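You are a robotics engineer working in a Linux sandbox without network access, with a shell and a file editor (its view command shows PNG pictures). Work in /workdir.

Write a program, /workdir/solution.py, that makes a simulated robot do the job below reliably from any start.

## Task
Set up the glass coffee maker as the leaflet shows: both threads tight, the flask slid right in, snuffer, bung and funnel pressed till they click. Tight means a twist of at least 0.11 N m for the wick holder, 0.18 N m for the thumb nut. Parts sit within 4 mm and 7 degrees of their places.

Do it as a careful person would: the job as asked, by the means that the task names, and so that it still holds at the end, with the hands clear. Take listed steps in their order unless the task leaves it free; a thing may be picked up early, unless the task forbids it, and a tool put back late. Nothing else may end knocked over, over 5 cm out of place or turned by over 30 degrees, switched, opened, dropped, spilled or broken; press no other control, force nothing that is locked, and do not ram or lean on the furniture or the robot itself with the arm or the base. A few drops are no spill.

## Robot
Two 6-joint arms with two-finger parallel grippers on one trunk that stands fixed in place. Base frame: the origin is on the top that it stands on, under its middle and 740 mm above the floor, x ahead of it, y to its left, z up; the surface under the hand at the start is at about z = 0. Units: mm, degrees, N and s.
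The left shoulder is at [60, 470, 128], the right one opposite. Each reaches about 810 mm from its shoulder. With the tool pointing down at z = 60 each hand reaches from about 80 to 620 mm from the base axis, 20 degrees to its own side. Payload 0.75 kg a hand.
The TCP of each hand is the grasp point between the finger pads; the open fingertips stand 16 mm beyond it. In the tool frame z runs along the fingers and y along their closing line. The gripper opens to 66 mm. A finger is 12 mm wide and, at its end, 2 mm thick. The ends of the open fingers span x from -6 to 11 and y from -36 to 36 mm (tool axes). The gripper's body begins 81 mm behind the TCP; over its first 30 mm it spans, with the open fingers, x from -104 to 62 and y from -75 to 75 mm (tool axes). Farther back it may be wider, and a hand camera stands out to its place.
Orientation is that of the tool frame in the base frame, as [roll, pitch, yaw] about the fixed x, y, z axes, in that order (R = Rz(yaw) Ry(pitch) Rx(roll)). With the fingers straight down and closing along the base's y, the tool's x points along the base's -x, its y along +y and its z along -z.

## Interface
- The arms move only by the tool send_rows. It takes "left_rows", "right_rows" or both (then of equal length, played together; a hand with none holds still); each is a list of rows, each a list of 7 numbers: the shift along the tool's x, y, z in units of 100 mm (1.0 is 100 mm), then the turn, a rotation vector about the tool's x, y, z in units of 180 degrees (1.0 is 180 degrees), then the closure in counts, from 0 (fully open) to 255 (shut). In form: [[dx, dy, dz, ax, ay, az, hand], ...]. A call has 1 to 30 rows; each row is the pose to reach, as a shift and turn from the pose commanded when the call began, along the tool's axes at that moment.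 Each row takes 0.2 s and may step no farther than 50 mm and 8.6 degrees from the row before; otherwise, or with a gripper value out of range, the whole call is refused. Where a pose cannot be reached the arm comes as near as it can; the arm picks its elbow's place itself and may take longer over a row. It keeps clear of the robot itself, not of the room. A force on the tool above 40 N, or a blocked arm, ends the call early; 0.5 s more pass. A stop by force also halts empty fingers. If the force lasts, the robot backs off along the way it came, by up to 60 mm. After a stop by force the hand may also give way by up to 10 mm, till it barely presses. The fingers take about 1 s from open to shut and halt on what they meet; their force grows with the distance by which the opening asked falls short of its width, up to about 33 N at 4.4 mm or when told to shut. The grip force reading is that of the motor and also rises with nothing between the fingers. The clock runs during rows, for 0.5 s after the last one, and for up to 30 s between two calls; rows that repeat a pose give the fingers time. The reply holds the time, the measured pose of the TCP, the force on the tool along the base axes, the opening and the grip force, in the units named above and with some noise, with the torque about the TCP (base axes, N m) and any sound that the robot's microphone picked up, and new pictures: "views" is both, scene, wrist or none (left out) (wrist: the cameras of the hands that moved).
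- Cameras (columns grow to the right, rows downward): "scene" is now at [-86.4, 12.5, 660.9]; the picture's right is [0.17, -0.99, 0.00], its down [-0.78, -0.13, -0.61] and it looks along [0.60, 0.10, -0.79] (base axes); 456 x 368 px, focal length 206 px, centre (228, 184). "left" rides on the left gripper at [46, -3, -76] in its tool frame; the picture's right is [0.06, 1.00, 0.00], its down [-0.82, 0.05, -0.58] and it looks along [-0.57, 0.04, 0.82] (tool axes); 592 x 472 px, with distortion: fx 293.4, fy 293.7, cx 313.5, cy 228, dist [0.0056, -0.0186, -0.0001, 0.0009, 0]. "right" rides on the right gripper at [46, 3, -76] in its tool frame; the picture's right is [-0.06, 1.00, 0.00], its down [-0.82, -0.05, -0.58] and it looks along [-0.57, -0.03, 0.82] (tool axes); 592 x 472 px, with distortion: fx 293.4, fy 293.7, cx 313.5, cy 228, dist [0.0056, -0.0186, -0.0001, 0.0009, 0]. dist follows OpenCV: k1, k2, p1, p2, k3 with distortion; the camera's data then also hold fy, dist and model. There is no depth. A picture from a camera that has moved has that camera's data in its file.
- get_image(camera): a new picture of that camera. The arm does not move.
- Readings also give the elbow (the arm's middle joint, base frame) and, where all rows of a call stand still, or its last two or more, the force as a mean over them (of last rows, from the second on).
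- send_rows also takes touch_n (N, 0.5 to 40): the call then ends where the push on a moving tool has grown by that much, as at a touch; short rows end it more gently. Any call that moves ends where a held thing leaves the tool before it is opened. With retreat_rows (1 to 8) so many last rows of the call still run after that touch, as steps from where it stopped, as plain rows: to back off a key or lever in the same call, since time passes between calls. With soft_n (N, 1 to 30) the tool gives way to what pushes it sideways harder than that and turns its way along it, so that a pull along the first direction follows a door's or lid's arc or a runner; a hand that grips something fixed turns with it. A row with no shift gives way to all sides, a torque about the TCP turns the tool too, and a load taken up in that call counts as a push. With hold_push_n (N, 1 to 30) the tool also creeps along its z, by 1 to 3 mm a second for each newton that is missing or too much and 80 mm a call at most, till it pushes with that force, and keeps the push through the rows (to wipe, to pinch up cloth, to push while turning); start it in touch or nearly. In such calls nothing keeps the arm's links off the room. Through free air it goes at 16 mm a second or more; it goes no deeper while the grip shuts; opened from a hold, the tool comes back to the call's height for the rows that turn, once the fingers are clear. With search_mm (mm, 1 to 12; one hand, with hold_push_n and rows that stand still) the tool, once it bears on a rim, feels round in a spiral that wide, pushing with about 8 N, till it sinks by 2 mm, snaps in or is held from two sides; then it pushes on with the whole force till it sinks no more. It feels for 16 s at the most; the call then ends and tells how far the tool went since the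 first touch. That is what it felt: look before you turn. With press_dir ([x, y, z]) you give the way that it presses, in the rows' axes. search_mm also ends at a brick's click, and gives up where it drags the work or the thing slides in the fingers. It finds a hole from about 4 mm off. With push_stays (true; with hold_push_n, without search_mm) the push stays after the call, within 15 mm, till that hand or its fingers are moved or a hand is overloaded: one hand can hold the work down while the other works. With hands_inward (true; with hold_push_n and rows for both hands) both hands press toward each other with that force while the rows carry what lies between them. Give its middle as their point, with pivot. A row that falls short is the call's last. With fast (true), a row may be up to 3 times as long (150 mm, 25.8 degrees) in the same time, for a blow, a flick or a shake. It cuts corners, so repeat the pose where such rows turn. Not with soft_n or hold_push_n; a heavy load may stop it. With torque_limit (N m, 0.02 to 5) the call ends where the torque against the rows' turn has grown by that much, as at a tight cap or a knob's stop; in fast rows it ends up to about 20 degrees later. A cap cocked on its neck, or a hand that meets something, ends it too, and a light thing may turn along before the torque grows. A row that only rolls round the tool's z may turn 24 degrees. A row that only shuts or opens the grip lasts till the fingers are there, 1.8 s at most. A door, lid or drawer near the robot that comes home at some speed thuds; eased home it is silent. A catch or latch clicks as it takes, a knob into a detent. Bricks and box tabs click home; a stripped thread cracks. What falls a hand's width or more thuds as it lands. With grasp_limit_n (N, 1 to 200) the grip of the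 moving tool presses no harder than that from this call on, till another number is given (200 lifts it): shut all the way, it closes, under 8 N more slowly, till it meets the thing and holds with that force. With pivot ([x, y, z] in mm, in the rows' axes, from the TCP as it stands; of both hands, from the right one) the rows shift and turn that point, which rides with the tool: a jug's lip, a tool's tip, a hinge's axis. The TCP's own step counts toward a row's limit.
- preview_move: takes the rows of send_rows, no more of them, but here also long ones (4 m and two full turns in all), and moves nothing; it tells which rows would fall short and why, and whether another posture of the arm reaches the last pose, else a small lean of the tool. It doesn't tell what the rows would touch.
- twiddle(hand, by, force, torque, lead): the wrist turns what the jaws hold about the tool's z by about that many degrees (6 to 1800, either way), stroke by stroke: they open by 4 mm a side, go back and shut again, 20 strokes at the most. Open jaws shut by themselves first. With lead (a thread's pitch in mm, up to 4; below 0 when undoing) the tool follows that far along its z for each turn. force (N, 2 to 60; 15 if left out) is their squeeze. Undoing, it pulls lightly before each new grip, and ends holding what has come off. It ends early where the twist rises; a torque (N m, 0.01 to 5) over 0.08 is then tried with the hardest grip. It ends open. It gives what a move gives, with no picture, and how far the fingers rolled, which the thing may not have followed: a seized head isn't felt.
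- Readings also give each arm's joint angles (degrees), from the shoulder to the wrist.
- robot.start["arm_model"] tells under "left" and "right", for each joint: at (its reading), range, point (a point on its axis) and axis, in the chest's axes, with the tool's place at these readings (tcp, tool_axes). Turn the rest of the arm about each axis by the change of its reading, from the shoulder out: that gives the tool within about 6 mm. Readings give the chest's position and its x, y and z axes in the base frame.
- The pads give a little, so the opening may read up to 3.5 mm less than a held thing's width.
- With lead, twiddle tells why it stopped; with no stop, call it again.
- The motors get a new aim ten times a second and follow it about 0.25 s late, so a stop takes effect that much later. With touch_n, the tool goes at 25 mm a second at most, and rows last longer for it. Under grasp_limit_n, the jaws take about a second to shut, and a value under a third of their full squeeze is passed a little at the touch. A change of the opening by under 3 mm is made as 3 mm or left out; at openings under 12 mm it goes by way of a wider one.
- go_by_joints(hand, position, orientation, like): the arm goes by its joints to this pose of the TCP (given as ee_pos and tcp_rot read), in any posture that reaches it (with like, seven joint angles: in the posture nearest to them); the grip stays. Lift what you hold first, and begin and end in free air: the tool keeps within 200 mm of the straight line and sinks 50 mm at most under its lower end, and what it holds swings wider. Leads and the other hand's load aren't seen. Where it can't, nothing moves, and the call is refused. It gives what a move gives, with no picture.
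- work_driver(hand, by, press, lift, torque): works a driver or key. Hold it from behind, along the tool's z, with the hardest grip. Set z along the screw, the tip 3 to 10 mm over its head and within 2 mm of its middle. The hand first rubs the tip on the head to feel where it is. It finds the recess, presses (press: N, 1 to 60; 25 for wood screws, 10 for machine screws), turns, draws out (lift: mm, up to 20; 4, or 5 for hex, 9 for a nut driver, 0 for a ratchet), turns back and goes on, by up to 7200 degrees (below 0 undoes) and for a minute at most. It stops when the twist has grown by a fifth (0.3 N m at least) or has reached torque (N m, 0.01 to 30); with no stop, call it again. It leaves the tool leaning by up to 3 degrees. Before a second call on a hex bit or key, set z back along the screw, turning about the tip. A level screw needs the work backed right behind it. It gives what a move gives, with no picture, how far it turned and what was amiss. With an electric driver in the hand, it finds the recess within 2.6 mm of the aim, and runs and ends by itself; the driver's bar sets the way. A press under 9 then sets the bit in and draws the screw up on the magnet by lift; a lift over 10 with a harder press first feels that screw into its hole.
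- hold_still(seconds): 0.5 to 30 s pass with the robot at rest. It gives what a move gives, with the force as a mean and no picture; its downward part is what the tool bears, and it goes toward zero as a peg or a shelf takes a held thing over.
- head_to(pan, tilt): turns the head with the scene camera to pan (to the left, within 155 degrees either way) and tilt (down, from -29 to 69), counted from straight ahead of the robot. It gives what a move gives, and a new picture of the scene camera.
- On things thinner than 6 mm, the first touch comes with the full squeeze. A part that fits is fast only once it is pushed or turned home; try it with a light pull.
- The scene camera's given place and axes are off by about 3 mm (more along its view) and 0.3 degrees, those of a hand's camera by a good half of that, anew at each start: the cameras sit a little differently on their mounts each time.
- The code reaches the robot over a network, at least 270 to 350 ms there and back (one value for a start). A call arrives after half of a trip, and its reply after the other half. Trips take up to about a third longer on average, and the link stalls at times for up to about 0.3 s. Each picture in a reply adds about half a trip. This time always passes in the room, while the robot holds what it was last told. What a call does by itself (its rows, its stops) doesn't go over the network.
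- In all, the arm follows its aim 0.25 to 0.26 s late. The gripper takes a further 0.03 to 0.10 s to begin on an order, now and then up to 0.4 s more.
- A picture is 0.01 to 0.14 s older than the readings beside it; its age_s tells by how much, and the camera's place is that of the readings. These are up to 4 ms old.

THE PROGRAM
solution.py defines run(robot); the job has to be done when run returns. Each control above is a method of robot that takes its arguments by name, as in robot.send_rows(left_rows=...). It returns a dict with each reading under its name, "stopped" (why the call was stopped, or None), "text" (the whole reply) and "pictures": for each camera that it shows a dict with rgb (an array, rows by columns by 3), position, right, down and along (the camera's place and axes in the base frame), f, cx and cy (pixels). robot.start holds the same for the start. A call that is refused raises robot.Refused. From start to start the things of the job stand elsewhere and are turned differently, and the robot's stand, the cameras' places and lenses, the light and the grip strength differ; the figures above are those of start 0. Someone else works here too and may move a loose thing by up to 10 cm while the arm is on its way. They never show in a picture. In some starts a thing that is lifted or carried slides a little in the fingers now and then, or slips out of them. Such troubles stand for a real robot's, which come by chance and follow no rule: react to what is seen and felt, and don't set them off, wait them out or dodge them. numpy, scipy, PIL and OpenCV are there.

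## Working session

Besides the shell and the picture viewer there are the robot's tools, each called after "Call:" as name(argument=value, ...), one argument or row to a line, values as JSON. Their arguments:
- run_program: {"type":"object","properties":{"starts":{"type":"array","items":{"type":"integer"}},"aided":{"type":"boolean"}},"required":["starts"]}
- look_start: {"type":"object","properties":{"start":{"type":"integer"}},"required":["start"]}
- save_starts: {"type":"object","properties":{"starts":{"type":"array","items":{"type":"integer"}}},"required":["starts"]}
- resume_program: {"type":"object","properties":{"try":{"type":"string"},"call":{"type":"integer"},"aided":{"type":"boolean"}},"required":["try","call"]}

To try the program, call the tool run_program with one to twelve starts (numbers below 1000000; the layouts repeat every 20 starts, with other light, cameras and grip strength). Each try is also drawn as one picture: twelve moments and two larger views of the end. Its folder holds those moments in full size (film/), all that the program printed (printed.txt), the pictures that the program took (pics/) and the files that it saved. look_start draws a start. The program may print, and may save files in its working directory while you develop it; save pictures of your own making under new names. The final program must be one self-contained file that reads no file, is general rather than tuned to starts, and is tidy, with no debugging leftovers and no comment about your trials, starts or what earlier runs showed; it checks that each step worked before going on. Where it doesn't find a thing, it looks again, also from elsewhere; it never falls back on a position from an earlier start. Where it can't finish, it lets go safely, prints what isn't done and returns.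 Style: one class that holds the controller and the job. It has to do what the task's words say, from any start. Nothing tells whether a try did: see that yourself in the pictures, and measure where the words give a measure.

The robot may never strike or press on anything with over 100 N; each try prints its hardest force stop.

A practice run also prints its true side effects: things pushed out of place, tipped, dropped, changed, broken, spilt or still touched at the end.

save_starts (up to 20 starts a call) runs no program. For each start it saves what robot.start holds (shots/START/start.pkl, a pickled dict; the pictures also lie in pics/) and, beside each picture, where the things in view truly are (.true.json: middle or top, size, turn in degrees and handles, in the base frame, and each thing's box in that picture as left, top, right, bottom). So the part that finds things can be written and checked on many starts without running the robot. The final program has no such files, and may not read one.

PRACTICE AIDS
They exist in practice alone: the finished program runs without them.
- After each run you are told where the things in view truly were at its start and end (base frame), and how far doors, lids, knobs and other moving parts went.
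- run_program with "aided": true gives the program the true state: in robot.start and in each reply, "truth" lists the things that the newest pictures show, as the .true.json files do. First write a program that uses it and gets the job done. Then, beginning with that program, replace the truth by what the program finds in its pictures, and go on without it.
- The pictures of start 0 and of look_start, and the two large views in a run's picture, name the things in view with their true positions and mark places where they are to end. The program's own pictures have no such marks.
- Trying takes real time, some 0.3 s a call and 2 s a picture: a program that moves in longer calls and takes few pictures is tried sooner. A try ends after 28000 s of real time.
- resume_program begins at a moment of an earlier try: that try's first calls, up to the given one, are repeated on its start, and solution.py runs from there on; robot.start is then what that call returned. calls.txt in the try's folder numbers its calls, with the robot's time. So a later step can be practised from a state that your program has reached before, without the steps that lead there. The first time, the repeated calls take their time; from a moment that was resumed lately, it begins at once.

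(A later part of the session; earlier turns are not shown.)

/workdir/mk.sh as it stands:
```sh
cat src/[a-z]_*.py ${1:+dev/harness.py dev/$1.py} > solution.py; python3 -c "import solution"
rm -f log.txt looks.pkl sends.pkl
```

Call:
run_program(
  starts=[400,401,402,403,404,405,406,407,408,409,410,411],
)

```text
start 400: the program ran to its end; ended at 2450 s after 1282 calls; force stops 0; side effects: none; picture: runs/066_start400/film.png
truly, at the start (base frame, mm): coffee maker stand middle [453.0, 55.0, 104.0], turned 81.0 degrees; spirit burner middle [502.0, -86.0, 18.0], turned 71.0 degrees; flask bracket middle [481.0, -243.0, 10.0], turned 75.0 degrees; coffee flask middle [527.0, 266.0, 63.0], turned 58.0 degrees; filter rod middle [384.0, 361.0, 75.0], turned 69.0 degrees; funnel lid middle [590.0, 402.0, 17.0], turned 74.0 degrees; wick holder middle [579.0, -5.0, 14.0], turned 120.0 degrees; snuffer cap middle [588.0, -217.0, 9.0], turned 84.0 degrees; thumb nut middle [452.0, -352.0, 12.0], turned 68.0 degrees; rubber bung middle [569.0, 77.0, 12.0], turned 67.0 degrees; glass funnel middle [355.0, 286.0, 127.0], turned 69.0 degrees; leaflet middle [174.0, -92.0, 133.0], turned 92.0 degrees; funnel holder middle [362.0, 315.0, 65.0], turned 69.0 degrees
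truly, at the end (base frame, mm): coffee maker stand middle [456.0, 50.0, 104.0], turned 74.0 degrees; spirit burner middle [460.0, 65.0, 24.0], turned -175.0 degrees; flask bracket middle [454.0, 39.0, 186.0], turned 73.0 degrees; coffee flask middle [461.0, 63.0, 139.0], turned 48.0 degrees; filter rod middle [461.0, 64.0, 249.0], turned 96.0 degrees; funnel lid middle [462.0, 63.0, 328.0], turned 86.0 degrees; wick holder middle [460.0, 65.0, 46.0], turned 95.0 degrees; snuffer cap middle [460.0, 65.0, 56.0], turned 140.0 degrees; thumb nut middle [440.0, -5.0, 207.0], turned 142.0 degrees; rubber bung middle [461.0, 63.0, 201.0], turned -11.0 degrees; glass funnel middle [461.0, 63.0, 209.0], turned 114.0 degrees; funnel holder middle [361.0, 315.0, 65.0], turned 70.0 degrees
install (burner): the burner slipped out of the fingers
install (filter rod): the filter rod is not where it was
The coffee maker is set up.

start 401: the program ran to its end; ended at 1582 s after 776 calls; force stops 0; side effects: none; picture: runs/066_start401/film.png
truly, at the start (base frame, mm): coffee maker stand middle [221.0, -12.0, 104.0], turned 94.0 degrees; spirit burner middle [298.0, -221.0, 18.0], turned 106.0 degrees; flask bracket middle [101.0, -177.0, 10.0], turned 104.0 degrees; coffee flask middle [233.0, 204.0, 63.0], turned 69.0 degrees; filter rod middle [100.0, 288.0, 75.0], turned 57.0 degrees; funnel lid middle [243.0, 323.0, 17.0], turned 119.0 degrees; wick holder middle [354.0, 8.0, 14.0], turned 67.0 degrees; snuffer cap middle [257.0, -321.0, 9.0], turned 61.0 degrees; thumb nut middle [168.0, -379.0, 12.0], turned 70.0 degrees; rubber bung middle [351.0, 95.0, 12.0], turned 110.0 degrees; glass funnel middle [56.0, 221.0, 127.0], turned 57.0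 degrees; funnel holder middle [69.0, 248.0, 65.0], turned 57.0 degrees
truly, at the end (base frame, mm): coffee maker stand middle [222.0, -13.0, 104.0], turned 91.0 degrees; spirit burner middle [221.0, 2.0, 24.0], turned -171.0 degrees; flask bracket middle [223.0, -25.0, 186.0], turned 90.0 degrees; coffee flask middle [223.0, 1.0, 139.0], turned 168.0 degrees; filter rod middle [223.0, 1.0, 249.0], turned 122.0 degrees; funnel lid middle [223.0, 0.0, 328.0], turned 178.0 degrees; wick holder middle [221.0, 2.0, 46.0], turned 10.0 degrees; thumb nut middle [223.0, -70.0, 207.0], turned -78.0 degrees; rubber bung middle [223.0, 1.0, 201.0], turned 110.0 degrees; glass funnel middle [223.0, 1.0, 209.0], turned 161.0 degrees
install (filter rod): the filter rod does not show between the fingers
The coffee maker is set up.

start 402: the program ran to its end; ended at 1586 s after 764 calls; force stops 0; side effects: none; picture: runs/066_start402/film.png
truly, at the start (base frame, mm): coffee maker stand middle [163.0, -26.0, 104.0], turned 71.0 degrees; spirit burner middle [317.0, -198.0, 18.0], turned 99.0 degrees; flask bracket middle [112.0, -303.0, 10.0], turned 91.0 degrees; coffee flask middle [317.0, 217.0, 63.0], turned 73.0 degrees; filter rod middle [150.0, 244.0, 75.0], turned 61.0 degrees; funnel lid middle [323.0, 324.0, 17.0], turned 84.0 degrees; wick holder middle [244.0, -193.0, 14.0], turned 100.0 degrees; snuffer cap middle [251.0, -255.0, 9.0], turned 113.0 degrees; thumb nut middle [290.0, -336.0, 12.0], turned 70.0 degrees; rubber bung middle [328.0, 118.0, 12.0], turned 89.0 degrees; glass funnel middle [111.0, 174.0, 127.0], turned 61.0 degrees
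truly, at the end (base frame, mm): coffee maker stand middle [163.0, -26.0, 104.0], turned 71.0 degrees; spirit burner middle [167.0, -13.0, 24.0], turned 43.0 degrees; flask bracket middle [160.0, -37.0, 186.0], turned 70.0 degrees; coffee flask middle [168.0, -13.0, 139.0], turned 84.0 degrees; filter rod middle [167.0, -14.0, 249.0], turned 98.0 degrees; funnel lid middle [167.0, -12.0, 328.0], turned 123.0 degrees; thumb nut middle [144.0, -80.0, 207.0], turned -6.0 degrees; rubber bung middle [168.0, -13.0, 201.0], turned 90.0 degrees; glass funnel middle [168.0, -13.0, 209.0], turned 125.0 degrees
The coffee maker is set up.

start 403: the program ran to its end; ended at 1566 s after 766 calls; force stops 0; side effects: none; picture: runs/066_start403/film.png
truly, at the start (base frame, mm): coffee maker stand middle [216.0, -45.0, 104.0], turned 115.0 degrees; spirit burner middle [346.0, -193.0, 18.0], turned 116.0 degrees; flask bracket middle [227.0, -281.0, 10.0], turned 87.0 degrees; coffee flask middle [287.0, 195.0, 63.0], turned 103.0 degrees; filter rod middle [69.0, 225.0, 75.0], turned 109.0 degrees; funnel lid middle [219.0, 372.0, 17.0], turned 122.0 degrees; wick holder middle [356.0, -92.0, 14.0], turned 65.0 degrees; snuffer cap middle [292.0, -339.0, 9.0], turned 91.0 degrees; thumb nut middle [304.0, -394.0, 12.0], turned 92.0 degrees; rubber bung middle [348.0, 106.0, 12.0], turned 98.0 degrees; glass funnel middle [96.0, 150.0, 127.0], turned 109.0 degrees
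truly, at the end (base frame, mm): coffee maker stand middle [217.0, -45.0, 104.0], turned 115.0 degrees; spirit burner middle [210.0, -32.0, 24.0], turned 114.0 degrees; flask bracket middle [222.0, -55.0, 186.0], turned 114.0 degrees; coffee flask middle [212.0, -32.0, 139.0], turned -25.0 degrees; filter rod middle [211.0, -32.0, 249.0], turned -166.0 degrees; funnel lid middle [212.0, -32.0, 328.0], turned -25.0 degrees; wick holder middle [210.0, -32.0, 46.0], turned 103.0 degrees; thumb nut middle [241.0, -97.0, 207.0], turned -47.0 degrees; rubber bung middle [212.0, -32.0, 201.0], turned 130.0 degrees; glass funnel middle [212.0, -32.0, 209.0], turned 65.0 degrees
install (flask): the flask slipped out of the fingers
The coffee maker is set up.

start 404: the program ran to its end; ended at 1801 s after 902 calls; force stops 0; side effects: none; picture: runs/066_start404/film.png
truly, at the start (base frame, mm): coffee maker stand middle [412.0, 68.0, 104.0], turned 62.0 degrees; spirit burner middle [567.0, -149.0, 18.0], turned 89.0 degrees; flask bracket middle [436.0, -238.0, 10.0], turned 120.0 degrees; coffee flask middle [514.0, 257.0, 63.0], turned 84.0 degrees; filter rod middle [343.0, 386.0, 75.0], turned 125.0 degrees; funnel lid middle [530.0, 401.0, 17.0], turned 78.0 degrees; wick holder middle [582.0, -57.0, 14.0], turned 112.0 degrees; snuffer cap middle [577.0, -209.0, 9.0], turned 105.0 degrees; thumb nut middle [442.0, -370.0, 12.0], turned 84.0 degrees; rubber bung middle [586.0, 172.0, 12.0], turned 92.0 degrees; glass funnel middle [389.0, 320.0, 127.0], turned 125.0 degrees; leaflet middle [194.0, 19.0, 133.0], turned 87.0 degrees; vinegar cruet middle [250.0, 1005.0, 59.0], turned 90.0 degrees; funnel holder middle [369.0, 342.0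, 65.0], turned 125.0 degrees
truly, at the end (base frame, mm): coffee maker stand middle [411.0, 67.0, 104.0], turned 62.0 degrees; spirit burner middle [419.0, 80.0, 24.0], turned -8.0 degrees; flask bracket middle [407.0, 57.0, 186.0], turned 61.0 degrees; coffee flask middle [419.0, 79.0, 139.0], turned 95.0 degrees; filter rod middle [419.0, 78.0, 249.0], turned 149.0 degrees; funnel lid middle [419.0, 78.0, 328.0], turned 110.0 degrees; wick holder middle [419.0, 80.0, 46.0], turned 33.0 degrees; thumb nut middle [385.0, 16.0, 207.0], turned 44.0 degrees; rubber bung middle [419.0, 79.0, 201.0], turned 21.0 degrees; glass funnel middle [419.0, 79.0, 209.0], turned 55.0 degrees; funnel holder middle [369.0, 342.0, 65.0], turned 125.0 degrees
The coffee maker is set up.

start 405: the program ran to its end; ended at 1636 s after 780 calls; force stops 0; side effects: none; picture: runs/066_start405/film.png
truly, at the start (base frame, mm): coffee maker stand middle [191.0, 31.0, 104.0], turned 77.0 degrees; spirit burner middle [157.0, -135.0, 18.0], turned 64.0 degrees; flask bracket middle [159.0, -255.0, 10.0], turned 65.0 degrees; coffee flask middle [337.0, 207.0, 63.0], turned 99.0 degrees; filter rod middle [172.0, 324.0, 75.0], turned 56.0 degrees; funnel lid middle [336.0, 353.0, 17.0], turned 65.0 degrees; wick holder middle [325.0, -195.0, 14.0], turned 65.0 degrees; snuffer cap middle [363.0, -261.0, 9.0], turned 90.0 degrees; thumb nut middle [235.0, -413.0, 12.0], turned 70.0 degrees; rubber bung middle [308.0, 14.0, 12.0], turned 84.0 degrees; glass funnel middle [127.0, 258.0, 127.0], turned 56.0 degrees; funnel holder middle [141.0, 285.0, 65.0], turned 56.0 degrees
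truly, at the end (base frame, mm): coffee maker stand middle [184.0, 33.0, 104.0], turned 71.0 degrees; spirit burner middle [188.0, 48.0, 24.0], turned 163.0 degrees; flask bracket middle [181.0, 22.0, 186.0], turned 70.0 degrees; coffee flask middle [189.0, 46.0, 139.0], turned -9.0 degrees; filter rod middle [188.0, 46.0, 249.0], turned 91.0 degrees; funnel lid middle [188.0, 46.0, 328.0], turned 114.0 degrees; wick holder middle [188.0, 48.0, 46.0], turned -14.0 degrees; thumb nut middle [165.0, -21.0, 207.0], turned 119.0 degrees; rubber bung middle [189.0, 46.0, 201.0], turned -130.0 degrees; glass funnel middle [189.0, 46.0, 209.0], turned 132.0 degrees
The coffee maker is set up.

start 406: the program ran to its end; ended at 1526 s after 746 calls; force stops 0; side effects: none; picture: runs/066_start406/film.png
truly, at the start (base frame, mm): coffee maker stand middle [156.0, -68.0, 104.0], turned 127.0 degrees; spirit burner middle [260.0, -230.0, 18.0], turned 85.0 degrees; flask bracket middle [167.0, -256.0, 10.0], turned 82.0 degrees; coffee flask middle [197.0, 163.0, 63.0], turned 64.0 degrees; filter rod middle [5.0, 223.0, 75.0], turned 109.0 degrees; funnel lid middle [214.0, 284.0, 17.0], turned 59.0 degrees; wick holder middle [300.0, -105.0, 14.0], turned 100.0 degrees; snuffer cap middle [239.0, -339.0, 9.0], turned 102.0 degrees; thumb nut middle [274.0, -389.0, 12.0], turned 60.0 degrees; rubber bung middle [317.0, -17.0, 12.0], turned 81.0 degrees; glass funnel middle [32.0, 148.0, 127.0], turned 109.0 degrees
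truly, at the end (base frame, mm): coffee maker stand middle [157.0, -68.0, 104.0], turned 127.0 degrees; spirit burner middle [148.0, -56.0, 24.0], turned 124.0 degrees; flask bracket middle [165.0, -77.0, 186.0], turned 126.0 degrees; coffee flask middle [150.0, -55.0, 139.0], turned 91.0 degrees; filter rod middle [151.0, -56.0, 249.0], turned -137.0 degrees; funnel lid middle [151.0, -56.0, 328.0], turned -61.0 degrees; thumb nut middle [192.0, -114.0, 207.0], turned 38.0 degrees; rubber bung middle [150.0, -55.0, 201.0], turned 94.0 degrees; glass funnel middle [150.0, -55.0, 209.0], turned -174.0 degrees
The coffee maker is set up.

start 407: the program ran to its end; ended at 1911 s after 959 calls; force stops 0; side effects: none; picture: runs/066_start407/film.png
truly, at the start (base frame, mm): coffee maker stand middle [148.0, 30.0, 104.0], turned 95.0 degrees; spirit burner middle [302.0, -220.0, 18.0], turned 62.0 degrees; flask bracket middle [96.0, -297.0, 10.0], turned 108.0 degrees; coffee flask middle [292.0, 222.0, 63.0], turned 105.0 degrees; filter rod middle [103.0, 282.0, 75.0], turned 120.0 degrees; funnel lid middle [291.0, 359.0, 17.0], turned 95.0 degrees; wick holder middle [372.0, 19.0, 14.0], turned 65.0 degrees; snuffer cap middle [387.0, -232.0, 9.0], turned 76.0 degrees; thumb nut middle [307.0, -339.0, 12.0], turned 99.0 degrees; rubber bung middle [308.0, 27.0, 12.0], turned 69.0 degrees; glass funnel middle [142.0, 212.0, 127.0], turned 120.0 degrees; funnel holder middle [124.0, 236.0, 65.0], turned 120.0 degrees
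truly, at the end (base frame, mm): coffee maker stand middle [147.0, 30.0, 104.0], turned 95.0 degrees; spirit burner middle [145.0, 46.0, 24.0], turned 161.0 degrees; flask bracket middle [148.0, 19.0, 186.0], turned 94.0 degrees; coffee flask middle [146.0, 44.0, 139.0], turned 148.0 degrees; filter rod middle [145.0, 45.0, 249.0], turned 176.0 degrees; funnel lid middle [147.0, 45.0, 328.0], turned -62.0 degrees; wick holder middle [145.0, 46.0, 46.0], turned -136.0 degrees; thumb nut middle [151.0, -26.0, 207.0], turned -128.0 degrees; rubber bung middle [146.0, 44.0, 201.0], turned -164.0 degrees; glass funnel middle [146.0, 44.0, 209.0], turned -147.0 degrees
The coffee maker is set up.

start 408: the program ran to its end; ended at 1565 s after 774 calls; force stops 0; side effects: none; picture: runs/066_start408/film.png
truly, at the start (base frame, mm): coffee maker stand middle [161.0, -62.0, 104.0], turned 97.0 degrees; spirit burner middle [297.0, -263.0, 18.0], turned 88.0 degrees; flask bracket middle [83.0, -257.0, 10.0], turned 119.0 degrees; coffee flask middle [177.0, 122.0, 63.0], turned 79.0 degrees; filter rod middle [63.0, 293.0, 75.0], turned 90.0 degrees; funnel lid middle [268.0, 313.0, 17.0], turned 114.0 degrees; wick holder middle [230.0, -251.0, 14.0], turned 93.0 degrees; snuffer cap middle [186.0, -210.0, 9.0], turned 109.0 degrees; thumb nut middle [329.0, -404.0, 12.0], turned 73.0 degrees; rubber bung middle [290.0, 71.0, 12.0], turned 97.0 degrees; glass funnel middle [63.0, 213.0, 127.0], turned 90.0 degrees
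truly, at the end (base frame, mm): coffee maker stand middle [161.0, -63.0, 104.0], turned 97.0 degrees; spirit burner middle [159.0, -47.0, 24.0], turned 62.0 degrees; flask bracket middle [162.0, -74.0, 186.0], turned 96.0 degrees; coffee flask middle [159.0, -49.0, 139.0], turned -131.0 degrees; filter rod middle [158.0, -50.0, 249.0], turned -155.0 degrees; funnel lid middle [159.0, -50.0, 328.0], turned 153.0 degrees; thumb nut middle [167.0, -119.0, 207.0], turned -178.0 degrees; rubber bung middle [159.0, -49.0, 201.0], turned 94.0 degrees; glass funnel middle [159.0, -49.0, 209.0], turned -158.0 degrees
The coffee maker is set up.

start 409: the program ran to its end; ended at 1825 s after 859 calls; force stops 0; side effects: none; picture: runs/066_start409/film.png
truly, at the start (base frame, mm): coffee maker stand middle [201.0, -10.0, 104.0], turned 83.0 degrees; spirit burner middle [309.0, -215.0, 18.0], turned 76.0 degrees; flask bracket middle [193.0, -228.0, 10.0], turned 71.0 degrees; coffee flask middle [231.0, 193.0, 63.0], turned 110.0 degrees; filter rod middle [34.0, 308.0, 75.0], turned 109.0 degrees; funnel lid middle [360.0, 212.0, 17.0], turned 86.0 degrees; wick holder middle [346.0, -16.0, 14.0], turned 82.0 degrees; snuffer cap middle [369.0, -272.0, 9.0], turned 96.0 degrees; thumb nut middle [176.0, -351.0, 12.0], turned 92.0 degrees; rubber bung middle [341.0, 62.0, 12.0], turned 70.0 degrees; glass funnel middle [59.0, 233.0, 127.0], turned 109.0 degrees; funnel holder middle [46.0, 260.0, 65.0], turned 109.0 degrees
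truly, at the end (base frame, mm): coffee maker stand middle [202.0, -10.0, 104.0], turned 82.0 degrees; spirit burner middle [203.0, 5.0, 24.0], turned -17.0 degrees; flask bracket middle [201.0, -22.0, 186.0], turned 81.0 degrees; coffee flask middle [206.0, 3.0, 139.0], turned 130.0 degrees; filter rod middle [205.0, 3.0, 249.0], turned -152.0 degrees; funnel lid middle [205.0, 3.0, 328.0], turned 136.0 degrees; wick holder middle [203.0, 5.0, 46.0], turned -121.0 degrees; thumb nut middle [194.0, -67.0, 207.0], turned 35.0 degrees; rubber bung middle [206.0, 3.0, 201.0], turned 94.0 degrees; glass funnel middle [206.0, 3.0, 209.0], turned -148.0 degrees
install (burner): the burner slipped out of the fingers
install (thumb nut): the thumb nut slipped out of the fingers
The coffee maker is set up.

start 410: the program ran to its end; ended at 2365 s after 1214 calls; force stops 0; side effects: none; picture: runs/066_start410/film.png
truly, at the start (base frame, mm): coffee maker stand middle [422.0, 31.0, 104.0], turned 109.0 degrees; spirit burner middle [575.0, -164.0, 18.0], turned 100.0 degrees; flask bracket middle [359.0, -173.0, 10.0], turned 100.0 degrees; coffee flask middle [534.0, 243.0, 63.0], turned 93.0 degrees; filter rod middle [394.0, 312.0, 75.0], turned 112.0 degrees; funnel lid middle [479.0, 431.0, 17.0], turned 93.0 degrees; wick holder middle [603.0, 41.0, 14.0], turned 86.0 degrees; snuffer cap middle [590.0, -272.0, 9.0], turned 119.0 degrees; thumb nut middle [496.0, -313.0, 12.0], turned 55.0 degrees; rubber bung middle [575.0, 129.0, 12.0], turned 112.0 degrees; glass funnel middle [424.0, 237.0, 127.0], turned 112.0 degrees; leaflet middle [198.0, 154.0, 133.0], turned 92.0 degrees; funnel holder middle [409.0, 264.0, 65.0], turned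 112.0 degrees
truly, at the end (base frame, mm): coffee maker stand middle [422.0, 28.0, 104.0], turned 105.0 degrees; spirit burner middle [417.0, 43.0, 24.0], turned -149.0 degrees; flask bracket middle [425.0, 17.0, 186.0], turned 104.0 degrees; coffee flask middle [418.0, 42.0, 139.0], turned -175.0 degrees; filter rod middle [417.0, 42.0, 249.0], turned 110.0 degrees; funnel lid middle [417.0, 42.0, 328.0], turned 119.0 degrees; wick holder middle [417.0, 43.0, 46.0], turned -83.0 degrees; thumb nut middle [437.0, -27.0, 207.0], turned -16.0 degrees; rubber bung middle [418.0, 42.0, 201.0], turned 113.0 degrees; glass funnel middle [418.0, 42.0, 209.0], turned 45.0 degrees; funnel holder middle [410.0, 263.0, 65.0], turned 113.0 degrees
install (filter rod): the filter rod is not where it was
The coffee maker is set up.

start 411: the program ran to its end; ended at 1652 s after 799 calls; force stops 0; side effects: none; picture: runs/066_start411/film.png
truly, at the start (base frame, mm): coffee maker stand middle [150.0, -14.0, 104.0], turned 68.0 degrees; spirit burner middle [344.0, -192.0, 18.0], turned 89.0 degrees; flask bracket middle [228.0, -227.0, 10.0], turned 90.0 degrees; coffee flask middle [237.0, 208.0, 63.0], turned 114.0 degrees; filter rod middle [21.0, 271.0, 75.0], turned 122.0 degrees; funnel lid middle [177.0, 331.0, 17.0], turned 96.0 degrees; wick holder middle [347.0, -103.0, 14.0], turned 100.0 degrees; snuffer cap middle [366.0, -291.0, 9.0], turned 75.0 degrees; thumb nut middle [363.0, -340.0, 12.0], turned 57.0 degrees; rubber bung middle [331.0, 33.0, 12.0], turned 104.0 degrees; glass funnel middle [64.0, 203.0, 127.0], turned 122.0 degrees; funnel holder middle [45.0, 227.0, 65.0], turned 122.0 degrees
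truly, at the end (base frame, mm): coffee maker stand middle [149.0, -15.0, 104.0], turned 67.0 degrees; spirit burner middle [155.0, 0.0, 24.0], turned -16.0 degrees; flask bracket middle [146.0, -26.0, 186.0], turned 66.0 degrees; coffee flask middle [156.0, -2.0, 139.0], turned -169.0 degrees; filter rod middle [156.0, -2.0, 249.0], turned -129.0 degrees; funnel lid middle [156.0, -3.0, 328.0], turned -55.0 degrees; thumb nut middle [127.0, -68.0, 207.0], turned 17.0 degrees; rubber bung middle [156.0, -2.0, 201.0], turned 81.0 degrees; glass funnel middle [156.0, -2.0, 209.0], turned -144.0 degrees
install (burner): the burner is not where it was
The coffee maker is set up.
```

```bash
cd /workdir; cmp solution.py old/final2.py && echo clean
```

```text
clean
```

Call:
run_program(
  starts=[412,413,414,415,416,417,418,419],
)

```text
start 412: the program ran to its end; ended at 1625 s after 763 calls; force stops 0; side effects: none; picture: runs/067_start412/film.png
truly, at the start (base frame, mm): coffee maker stand middle [192.0, -45.0, 104.0], turned 84.0 degrees; spirit burner middle [332.0, -188.0, 18.0], turned 120.0 degrees; flask bracket middle [133.0, -276.0, 10.0], turned 105.0 degrees; coffee flask middle [349.0, 193.0, 63.0], turned 82.0 degrees; filter rod middle [177.0, 205.0, 75.0], turned 53.0 degrees; funnel lid middle [307.0, 334.0, 17.0], turned 59.0 degrees; wick holder middle [229.0, -232.0, 14.0], turned 117.0 degrees; snuffer cap middle [219.0, -187.0, 9.0], turned 90.0 degrees; thumb nut middle [277.0, -396.0, 12.0], turned 102.0 degrees; rubber bung middle [288.0, 93.0, 12.0], turned 60.0 degrees; glass funnel middle [129.0, 141.0, 127.0], turned 53.0 degrees
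truly, at the end (base frame, mm): coffee maker stand middle [248.0, -41.0, 104.0], turned 86.0 degrees; spirit burner middle [249.0, -25.0, 24.0], turned -160.0 degrees; flask bracket middle [248.0, -52.0, 186.0], turned 85.0 degrees; coffee flask middle [251.0, -26.0, 139.0], turned 57.0 degrees; filter rod middle [250.0, -27.0, 249.0], turned 115.0 degrees; funnel lid middle [251.0, -27.0, 328.0], turned 93.0 degrees; wick holder middle [249.0, -25.0, 46.0], turned 87.0 degrees; thumb nut middle [244.0, -97.0, 207.0], turned 102.0 degrees; rubber bung middle [251.0, -26.0, 201.0], turned 154.0 degrees; glass funnel middle [251.0, -26.0, 209.0], turned 12.0 degrees
The coffee maker is set up.

start 413: the program ran to its end; ended at 2009 s after 1034 calls; force stops 0; side effects: none; picture: runs/067_start413/film.png
truly, at the start (base frame, mm): coffee maker stand middle [145.0, 32.0, 104.0], turned 71.0 degrees; spirit burner middle [251.0, -133.0, 18.0], turned 102.0 degrees; flask bracket middle [239.0, -300.0, 10.0], turned 64.0 degrees; coffee flask middle [186.0, 222.0, 63.0], turned 79.0 degrees; filter rod middle [39.0, 309.0, 75.0], turned 78.0 degrees; funnel lid middle [305.0, 333.0, 17.0], turned 93.0 degrees; wick holder middle [361.0, -90.0, 14.0], turned 128.0 degrees; snuffer cap middle [346.0, -184.0, 9.0], turned 110.0 degrees; thumb nut middle [186.0, -432.0, 12.0], turned 98.0 degrees; rubber bung middle [281.0, 133.0, 12.0], turned 72.0 degrees; glass funnel middle [22.0, 231.0, 127.0], turned 78.0 degrees
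truly, at the end (base frame, mm): coffee maker stand middle [145.0, 26.0, 104.0], turned 65.0 degrees; spirit burner middle [151.0, 41.0, 24.0], turned 22.0 degrees; flask bracket middle [141.0, 16.0, 186.0], turned 64.0 degrees; coffee flask middle [152.0, 40.0, 139.0], turned 173.0 degrees; filter rod middle [152.0, 40.0, 249.0], turned -166.0 degrees; funnel lid middle [152.0, 40.0, 328.0], turned -13.0 degrees; wick holder middle [151.0, 41.0, 46.0], turned -113.0 degrees; thumb nut middle [121.0, -25.0, 207.0], turned -56.0 degrees; rubber bung middle [152.0, 40.0, 201.0], turned 158.0 degrees; glass funnel middle [152.0, 40.0, 209.0], turned -155.0 degrees
screw (thumb nut): the thumb nut does not get tight
screw (thumb nut): no clear way for the right arm
screw (thumb nut): the thumb nut is not where it was
screw (thumb nut): the thumb nut does not get tight
The coffee maker is set up.

start 414: the program ran to its end; ended at 1678 s after 846 calls; force stops 0; side effects: none; picture: runs/067_start414/film.png
truly, at the start (base frame, mm): coffee maker stand middle [212.0, 1.0, 104.0], turned 69.0 degrees; spirit burner middle [279.0, -258.0, 18.0], turned 83.0 degrees; flask bracket middle [201.0, -305.0, 10.0], turned 92.0 degrees; coffee flask middle [238.0, 160.0, 63.0], turned 97.0 degrees; filter rod middle [17.0, 233.0, 75.0], turned 109.0 degrees; funnel lid middle [270.0, 288.0, 17.0], turned 60.0 degrees; wick holder middle [217.0, -180.0, 14.0], turned 73.0 degrees; snuffer cap middle [286.0, -169.0, 9.0], turned 69.0 degrees; thumb nut middle [303.0, -349.0, 12.0], turned 79.0 degrees; rubber bung middle [356.0, 39.0, 12.0], turned 88.0 degrees; glass funnel middle [43.0, 157.0, 127.0], turned 109.0 degrees
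truly, at the end (base frame, mm): coffee maker stand middle [212.0, 0.0, 104.0], turned 69.0 degrees; spirit burner middle [218.0, 15.0, 24.0], turned 21.0 degrees; flask bracket middle [207.0, -10.0, 186.0], turned 70.0 degrees; coffee flask middle [216.0, 14.0, 139.0], turned -54.0 degrees; filter rod middle [216.0, 15.0, 249.0], turned -151.0 degrees; funnel lid middle [217.0, 15.0, 328.0], turned -39.0 degrees; wick holder middle [218.0, 15.0, 46.0], turned -129.0 degrees; thumb nut middle [192.0, -53.0, 207.0], turned -167.0 degrees; rubber bung middle [216.0, 14.0, 201.0], turned 119.0 degrees; glass funnel middle [216.0, 14.0, 209.0], turned -138.0 degrees
The coffee maker is set up.

start 415: the program ran to its end; ended at 1501 s after 753 calls; force stops 0; side effects: none; picture: runs/067_start415/film.png
truly, at the start (base frame, mm): coffee maker stand middle [125.0, -92.0, 104.0], turned 94.0 degrees; spirit burner middle [266.0, -264.0, 18.0], turned 73.0 degrees; flask bracket middle [126.0, -290.0, 10.0], turned 78.0 degrees; coffee flask middle [137.0, 58.0, 63.0], turned 94.0 degrees; filter rod middle [40.0, 259.0, 75.0], turned 101.0 degrees; funnel lid middle [250.0, 297.0, 17.0], turned 61.0 degrees; wick holder middle [273.0, -193.0, 14.0], turned 126.0 degrees; snuffer cap middle [286.0, -352.0, 9.0], turned 97.0 degrees; thumb nut middle [256.0, -441.0, 12.0], turned 123.0 degrees; rubber bung middle [295.0, -23.0, 12.0], turned 127.0 degrees; glass funnel middle [56.0, 180.0, 127.0], turned 101.0 degrees
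truly, at the end (base frame, mm): coffee maker stand middle [127.0, -95.0, 104.0], turned 91.0 degrees; spirit burner middle [126.0, -80.0, 24.0], turned 63.0 degrees; flask bracket middle [127.0, -106.0, 186.0], turned 91.0 degrees; coffee flask middle [126.0, -79.0, 139.0], turned 5.0 degrees; filter rod middle [125.0, -78.0, 249.0], turned -162.0 degrees; funnel lid middle [126.0, -78.0, 328.0], turned 102.0 degrees; thumb nut middle [128.0, -152.0, 207.0], turned 145.0 degrees; rubber bung middle [126.0, -79.0, 201.0], turned 147.0 degrees; glass funnel middle [126.0, -79.0, 209.0], turned -176.0 degrees
install (bracket): the bracket is not where it was
The coffee maker is set up.

start 416: the program ran to its end; ended at 1541 s after 753 calls; force stops 0; side effects: none; picture: runs/067_start416/film.png
truly, at the start (base frame, mm): coffee maker stand middle [205.0, -32.0, 104.0], turned 96.0 degrees; spirit burner middle [303.0, -201.0, 18.0], turned 97.0 degrees; flask bracket middle [194.0, -228.0, 10.0], turned 59.0 degrees; coffee flask middle [234.0, 165.0, 63.0], turned 91.0 degrees; filter rod middle [100.0, 320.0, 75.0], turned 71.0 degrees; funnel lid middle [276.0, 276.0, 17.0], turned 119.0 degrees; wick holder middle [354.0, -16.0, 14.0], turned 115.0 degrees; snuffer cap middle [283.0, -264.0, 9.0], turned 99.0 degrees; thumb nut middle [387.0, -332.0, 12.0], turned 91.0 degrees; rubber bung middle [359.0, 143.0, 12.0], turned 73.0 degrees; glass funnel middle [74.0, 244.0, 127.0], turned 71.0 degrees; funnel holder middle [80.0, 274.0, 65.0], turned 71.0 degrees
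truly, at the end (base frame, mm): coffee maker stand middle [206.0, -33.0, 104.0], turned 94.0 degrees; spirit burner middle [204.0, -18.0, 24.0], turned 176.0 degrees; flask bracket middle [207.0, -44.0, 186.0], turned 93.0 degrees; coffee flask middle [205.0, -18.0, 139.0], turned 133.0 degrees; filter rod middle [204.0, -18.0, 249.0], turned 162.0 degrees; funnel lid middle [205.0, -17.0, 328.0], turned 4.0 degrees; thumb nut middle [210.0, -90.0, 207.0], turned -125.0 degrees; rubber bung middle [205.0, -18.0, 201.0], turned 87.0 degrees; glass funnel middle [205.0, -18.0, 209.0], turned 148.0 degrees
The coffee maker is set up.

start 417: the program ran to its end; ended at 1727 s after 845 calls; force stops 0; side effects: none; picture: runs/067_start417/film.png
truly, at the start (base frame, mm): coffee maker stand middle [205.0, -12.0, 104.0], turned -130.0 degrees; spirit burner middle [-26.0, 125.0, 18.0], turned -89.0 degrees; flask bracket middle [151.0, 172.0, 10.0], turned -62.0 degrees; coffee flask middle [112.0, -210.0, 63.0], turned -106.0 degrees; filter rod middle [278.0, -371.0, 75.0], turned -123.0 degrees; funnel lid middle [9.0, -322.0, 17.0], turned -107.0 degrees; wick holder middle [44.0, 101.0, 14.0], turned -114.0 degrees; snuffer cap middle [15.0, 208.0, 9.0], turned -71.0 degrees; thumb nut middle [110.0, 301.0, 12.0], turned -63.0 degrees; rubber bung middle [49.0, -94.0, 12.0], turned -108.0 degrees; glass funnel middle [321.0, -304.0, 127.0], turned -123.0 degrees; leaflet middle [499.0, 55.0, 133.0], turned -98.0 degrees; funnel holder middle [308.0, -331.0, 65.0], turned -123.0 degrees
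truly, at the end (base frame, mm): coffee maker stand middle [206.0, -11.0, 104.0], turned -129.0 degrees; spirit burner middle [195.0, -22.0, 24.0], turned 148.0 degrees; flask bracket middle [213.0, -2.0, 186.0], turned -129.0 degrees; coffee flask middle [197.0, -22.0, 139.0], turned -146.0 degrees; filter rod middle [196.0, -22.0, 249.0], turned -21.0 degrees; funnel lid middle [197.0, -23.0, 328.0], turned 23.0 degrees; wick holder middle [195.0, -22.0, 46.0], turned -148.0 degrees; snuffer cap middle [195.0, -22.0, 56.0], turned -110.0 degrees; thumb nut middle [241.0, 34.0, 207.0], turned -11.0 degrees; rubber bung middle [197.0, -22.0, 201.0], turned -157.0 degrees; glass funnel middle [197.0, -22.0, 209.0], turned -9.0 degrees; funnel holder middle [309.0, -332.0, 65.0], turned -123.0 degrees
install (lid): the right arm was stopped: out of reach
The coffee maker is set up.

start 418: the program ran to its end; ended at 1629 s after 762 calls; force stops 0; side effects: none; picture: runs/067_start418/film.png
truly, at the start (base frame, mm): coffee maker stand middle [166.0, -20.0, 104.0], turned 110.0 degrees; spirit burner middle [371.0, -196.0, 18.0], turned 89.0 degrees; flask bracket middle [194.0, -303.0, 10.0], turned 107.0 degrees; coffee flask middle [345.0, 201.0, 63.0], turned 105.0 degrees; filter rod middle [97.0, 255.0, 75.0], turned 59.0 degrees; funnel lid middle [300.0, 319.0, 17.0], turned 119.0 degrees; wick holder middle [303.0, -113.0, 14.0], turned 99.0 degrees; snuffer cap middle [354.0, -319.0, 9.0], turned 117.0 degrees; thumb nut middle [233.0, -414.0, 12.0], turned 126.0 degrees; rubber bung middle [317.0, 12.0, 12.0], turned 65.0 degrees; glass funnel middle [56.0, 186.0, 127.0], turned 59.0 degrees
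truly, at the end (base frame, mm): coffee maker stand middle [166.0, -20.0, 104.0], turned 110.0 degrees; spirit burner middle [160.0, -6.0, 24.0], turned 122.0 degrees; flask bracket middle [171.0, -31.0, 186.0], turned 109.0 degrees; coffee flask middle [163.0, -7.0, 139.0], turned -5.0 degrees; filter rod middle [162.0, -6.0, 249.0], turned 133.0 degrees; funnel lid middle [162.0, -6.0, 328.0], turned -19.0 degrees; thumb nut middle [186.0, -74.0, 207.0], turned 65.0 degrees; rubber bung middle [163.0, -6.0, 201.0], turned -58.0 degrees; glass funnel middle [163.0, -6.0, 209.0], turned 114.0 degrees
install (burner): the burner slipped out of the fingers
The coffee maker is set up.

start 419: the program ran to its end; ended at 1609 s after 784 calls; force stops 0; side effects: none; picture: runs/067_start419/film.png
truly, at the start (base frame, mm): coffee maker stand middle [151.0, -50.0, 104.0], turned 72.0 degrees; spirit burner middle [259.0, -195.0, 18.0], turned 115.0 degrees; flask bracket middle [59.0, -242.0, 10.0], turned 59.0 degrees; coffee flask middle [265.0, 195.0, 63.0], turned 66.0 degrees; filter rod middle [35.0, 252.0, 75.0], turned 67.0 degrees; funnel lid middle [182.0, 334.0, 17.0], turned 98.0 degrees; wick holder middle [287.0, -87.0, 14.0], turned 100.0 degrees; snuffer cap middle [162.0, -279.0, 9.0], turned 126.0 degrees; thumb nut middle [164.0, -360.0, 12.0], turned 89.0 degrees; rubber bung middle [276.0, 89.0, 12.0], turned 91.0 degrees; glass funnel middle [3.0, 178.0, 127.0], turned 67.0 degrees
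truly, at the end (base frame, mm): coffee maker stand middle [165.0, 26.0, 104.0], turned 78.0 degrees; spirit burner middle [169.0, 41.0, 24.0], turned 66.0 degrees; flask bracket middle [163.0, 15.0, 186.0], turned 77.0 degrees; coffee flask middle [169.0, 39.0, 139.0], turned 113.0 degrees; filter rod middle [169.0, 39.0, 249.0], turned 179.0 degrees; funnel lid middle [169.0, 39.0, 328.0], turned -55.0 degrees; wick holder middle [169.0, 41.0, 46.0], turned 12.0 degrees; thumb nut middle [153.0, -30.0, 207.0], turned 26.0 degrees; rubber bung middle [169.0, 39.0, 201.0], turned -130.0 degrees; glass funnel middle [169.0, 39.0, 209.0], turned -173.0 degrees
The coffee maker is set up.
```

View /workdir/runs/067_start413/film.png

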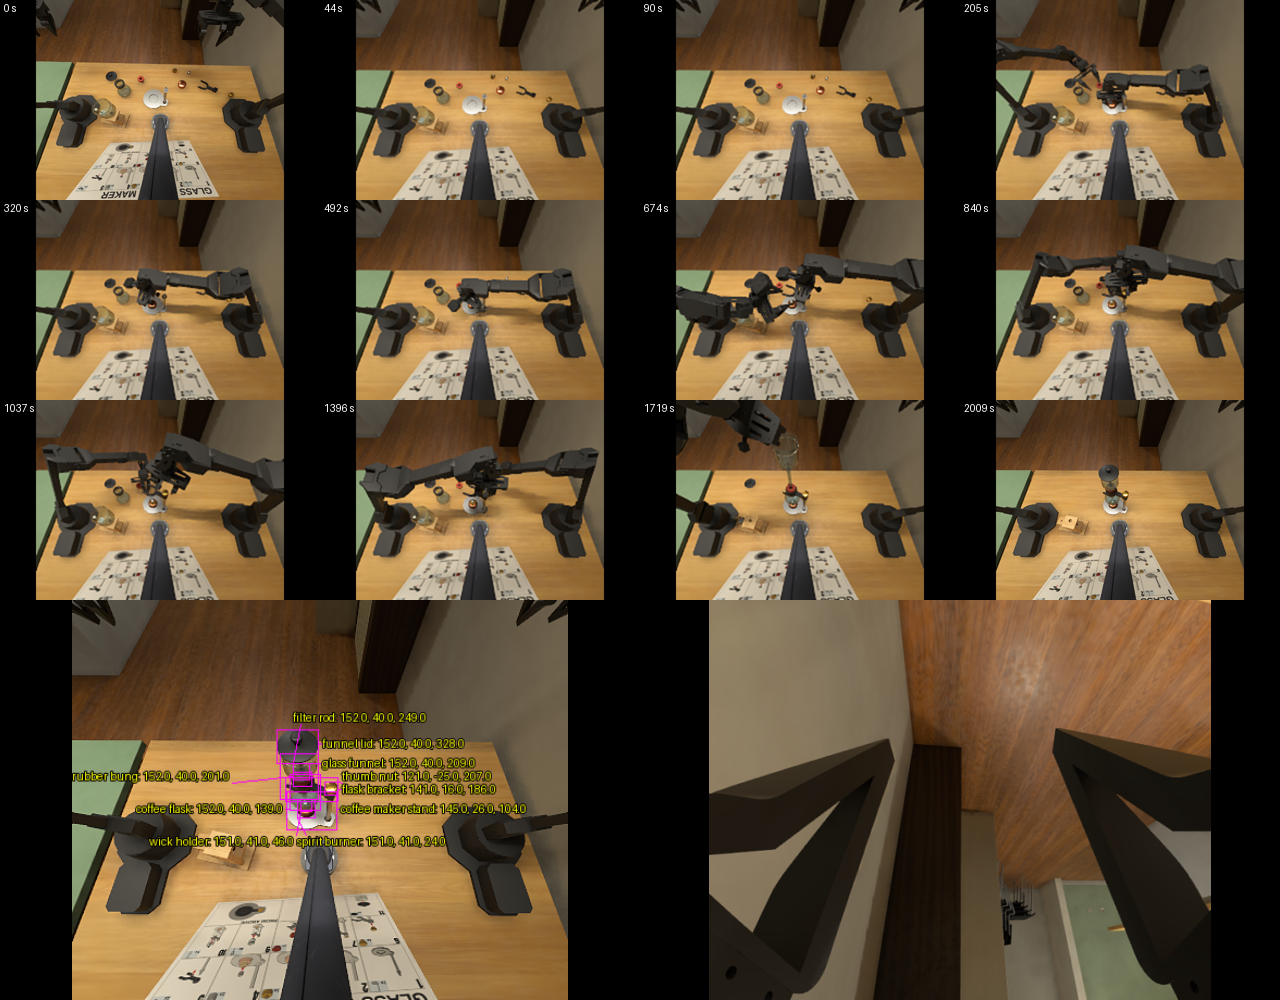

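```bash
cd /workdir; python3 - <<'EOF'
import re,json,glob
L=[l.split() for l in open('/workdir/runs/067_start413/calls.txt')]
out=[];run=0
for n,t,_,k in L:
    if k=='get_image':
        if 300<int(n)<800:
            f=glob.glob(f'/workdir/runs/067_start413/pics/{int(n):03d}_*.json')
            out.append(f"{n}{f[0].split('_')[-1][0] if f else ''}@{float(t):.0f}")
print(' '.join(out))
EOF
ls runs | grep "^02[3-6]"
```

```text
303@639 304@640 307@652 325r@674 326@676 329@681 330@682 334@698 336@701 345@714 348l@725 351@736 355@742 356@744 366@756 367@758 370r@763 371@765 377@786 384@806 393@824 401@852 435@906 467@958 508@1039 515@1057 522@1078 526@1094 533@1111 542@1128 574@1180 606@1232 645@1300 652@1318 661@1335 692@1385 722@1434 749@1474 756@1494 758@1499 767@1512 770@1523 773@1533 778@1542 779@1543
023_start1
024_start1
025_start1
026_start1
```

```bash
cd /workdir && cat > solution.py <<'EOF'
def run(robot):
    for t in robot.start.get("truth") or []:
        if t["name"] in ("thumb nut", "coffee maker stand", "flask bracket"):
            print(t["name"], t["centre"], t["foot_top_z"], "yaw", t["yaw"], "tilt", t["tilt"])
EOF
```

```text
(no output)
```

```bash
cd /workdir && cat solution.py && ls && ls old | head -50
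```

```text
def run(robot):
    for t in robot.start.get("truth") or []:
        if t["name"] in ("thumb nut", "coffee maker stand", "flask bracket"):
            print(t["name"], t["centre"], t["foot_top_z"], "yaw", t["yaw"], "tilt", t["tilt"])
dev
lg
mk.sh
mkp.sh
old
pics
rs
runs
shots
sl
solution.py
src
start0
t11out
tab.py
f_motion_v0.py
final1.py
final2.py
src3
src_045
src_049
src_050
src_c6
src_final1
src_final2
src_pre_finish
```

```bash
cd /workdir && d=$(find . -type d -name "067_start413" | head -1); echo $d; ls $d; cat $d/printed.txt | head -40; sed -n 600,720p $d/calls.txt
```

```text
./runs/067_start413
calls.txt
film
film.png
pics
printed.txt
solution.py
screw (thumb nut): the thumb nut does not get tight
screw (thumb nut): no clear way for the right arm
screw (thumb nut): the thumb nut is not where it was
screw (thumb nut): the thumb nut does not get tight
The coffee maker is set up.
600 1218.3 s send_rows
601 1219.9 s send_rows
602 1221.2 s send_rows
603 1228.0 s send_rows
604 1229.6 s send_rows
605 1231.3 s send_rows
606 1231.6 s get_image
607 1234.0 s send_rows
608 1235.2 s send_rows
609 1236.8 s send_rows
610 1238.3 s send_rows
611 1239.7 s send_rows
612 1241.1 s send_rows
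613 1242.6 s send_rows
614 1244.0 s send_rows
615 1245.3 s send_rows
616 1246.8 s send_rows
617 1248.2 s send_rows
618 1249.6 s send_rows
619 1251.0 s send_rows
620 1252.4 s send_rows
621 1253.9 s send_rows
622 1255.4 s send_rows
623 1256.8 s send_rows
624 1258.3 s send_rows
625 1259.8 s send_rows
626 1261.2 s send_rows
627 1262.6 s send_rows
628 1264.1 s send_rows
629 1265.6 s send_rows
630 1267.0 s send_rows
631 1268.4 s send_rows
632 1269.7 s send_rows
633 1271.3 s send_rows
634 1272.5 s send_rows
635 1274.1 s send_rows
636 1275.3 s send_rows
637 1278.0 s send_rows
638 1279.6 s send_rows
639 1280.8 s send_rows
640 1283.6 s send_rows
641 1291.0 s send_rows
642 1292.0 s send_rows
643 1293.2 s send_rows
644 1299.7 s send_rows
645 1300.0 s get_image
646 1305.1 s send_rows
647 1306.7 s send_rows
648 1308.3 s send_rows
649 1310.0 s send_rows
650 1311.4 s send_rows
651 1317.8 s send_rows
652 1318.1 s get_image
653 1322.0 s send_rows
654 1323.2 s send_rows
655 1324.5 s send_rows
656 1325.9 s send_rows
657 1327.1 s send_rows
658 1328.4 s send_rows
659 1333.2 s send_rows
660 1334.9 s send_rows
661 1335.2 s get_image
662 1337.7 s send_rows
663 1338.8 s send_rows
664 1340.0 s send_rows
665 1341.7 s send_rows
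666 1343.1 s send_rows
667 1344.5 s send_rows
668 1346.0 s send_rows
669 1347.5 s send_rows
670 1348.9 s send_rows
671 1350.3 s send_rows
672 1351.8 s send_rows
673 1353.2 s send_rows
674 1354.6 s send_rows
675 1356.0 s send_rows
676 1357.4 s send_rows
677 1358.9 s send_rows
678 1360.3 s send_rows
679 1361.7 s send_rows
680 1363.2 s send_rows
681 1364.7 s send_rows
682 1366.1 s send_rows
683 1367.6 s send_rows
684 1369.0 s send_rows
685 1370.5 s send_rows
686 1371.7 s send_rows
687 1373.3 s send_rows
688 1374.5 s send_rows
689 1381.5 s send_rows
690 1382.9 s send_rows
691 1384.5 s send_rows
692 1384.8 s get_image
693 1387.3 s send_rows
694 1388.5 s send_rows
695 1390.1 s send_rows
696 1391.5 s send_rows
697 1393.0 s send_rows
698 1394.5 s send_rows
699 1395.9 s send_rows
700 1397.3 s send_rows
701 1398.7 s send_rows
702 1400.2 s send_rows
703 1401.6 s send_rows
704 1403.0 s send_rows
705 1404.5 s send_rows
706 1406.0 s send_rows
707 1407.5 s send_rows
708 1409.0 s send_rows
709 1410.5 s send_rows
710 1411.9 s send_rows
711 1413.4 s send_rows
712 1415.0 s send_rows
713 1416.5 s send_rows
714 1417.9 s send_rows
715 1419.4 s send_rows
716 1420.6 s send_rows
717 1422.3 s send_rows
718 1423.5 s send_rows
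719 1430.3 s send_rows
720 1431.7 s send_rows
```

Call:
resume_program(
  try="067_start413",
  call=652,
  aided=true,
)

```text
start 413: the program ran to its end; ended at 1318 s after 0 calls; force stops 0; side effects: coffee stand is still touched; picture: runs/068_start413/film.png
truly, at the start (base frame, mm): coffee maker stand middle [145.0, 32.0, 104.0], turned 71.0 degrees; spirit burner middle [251.0, -133.0, 18.0], turned 102.0 degrees; flask bracket middle [239.0, -300.0, 10.0], turned 64.0 degrees; coffee flask middle [186.0, 222.0, 63.0], turned 79.0 degrees; filter rod middle [39.0, 309.0, 75.0], turned 78.0 degrees; funnel lid middle [305.0, 333.0, 17.0], turned 93.0 degrees; wick holder middle [361.0, -90.0, 14.0], turned 128.0 degrees; snuffer cap middle [346.0, -184.0, 9.0], turned 110.0 degrees; thumb nut middle [186.0, -432.0, 12.0], turned 98.0 degrees; rubber bung middle [281.0, 133.0, 12.0], turned 72.0 degrees; glass funnel middle [22.0, 231.0, 127.0], turned 78.0 degrees
truly, at the end (base frame, mm): coffee maker stand middle [146.0, 27.0, 104.0], turned 64.0 degrees; spirit burner middle [153.0, 42.0, 24.0], turned 21.0 degrees; flask bracket middle [142.0, 18.0, 185.0], turned 64.0 degrees; coffee flask middle [186.0, 222.0, 63.0], turned 79.0 degrees; filter rod middle [39.0, 309.0, 75.0], turned 78.0 degrees; funnel lid middle [305.0, 333.0, 17.0], turned 93.0 degrees; wick holder middle [153.0, 42.0, 46.0], turned -114.0 degrees; snuffer cap middle [153.0, 42.0, 56.0], turned 151.0 degrees; thumb nut middle [122.0, -24.0, 209.0], turned -133.0 degrees; rubber bung middle [281.0, 133.0, 12.0], turned 72.0 degrees; glass funnel middle [22.0, 231.0, 127.0], turned 78.0 degrees; funnel holder middle [24.0, 261.0, 65.0],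 turned 78.0 degrees; leaflet middle [-193.0, 48.0, 133.0], turned 94.0 degrees
coffee maker stand [146.0, 27.0, 104.0] [0.0, 207.0] yaw 64.0 tilt 0
flask bracket [142.0, 18.0, 185.0] [173.0, 197.0] yaw 64.0 tilt 2
thumb nut [122.0, -24.0, 209.0] [198.0, 221.0] yaw -133.0 tilt 0
```

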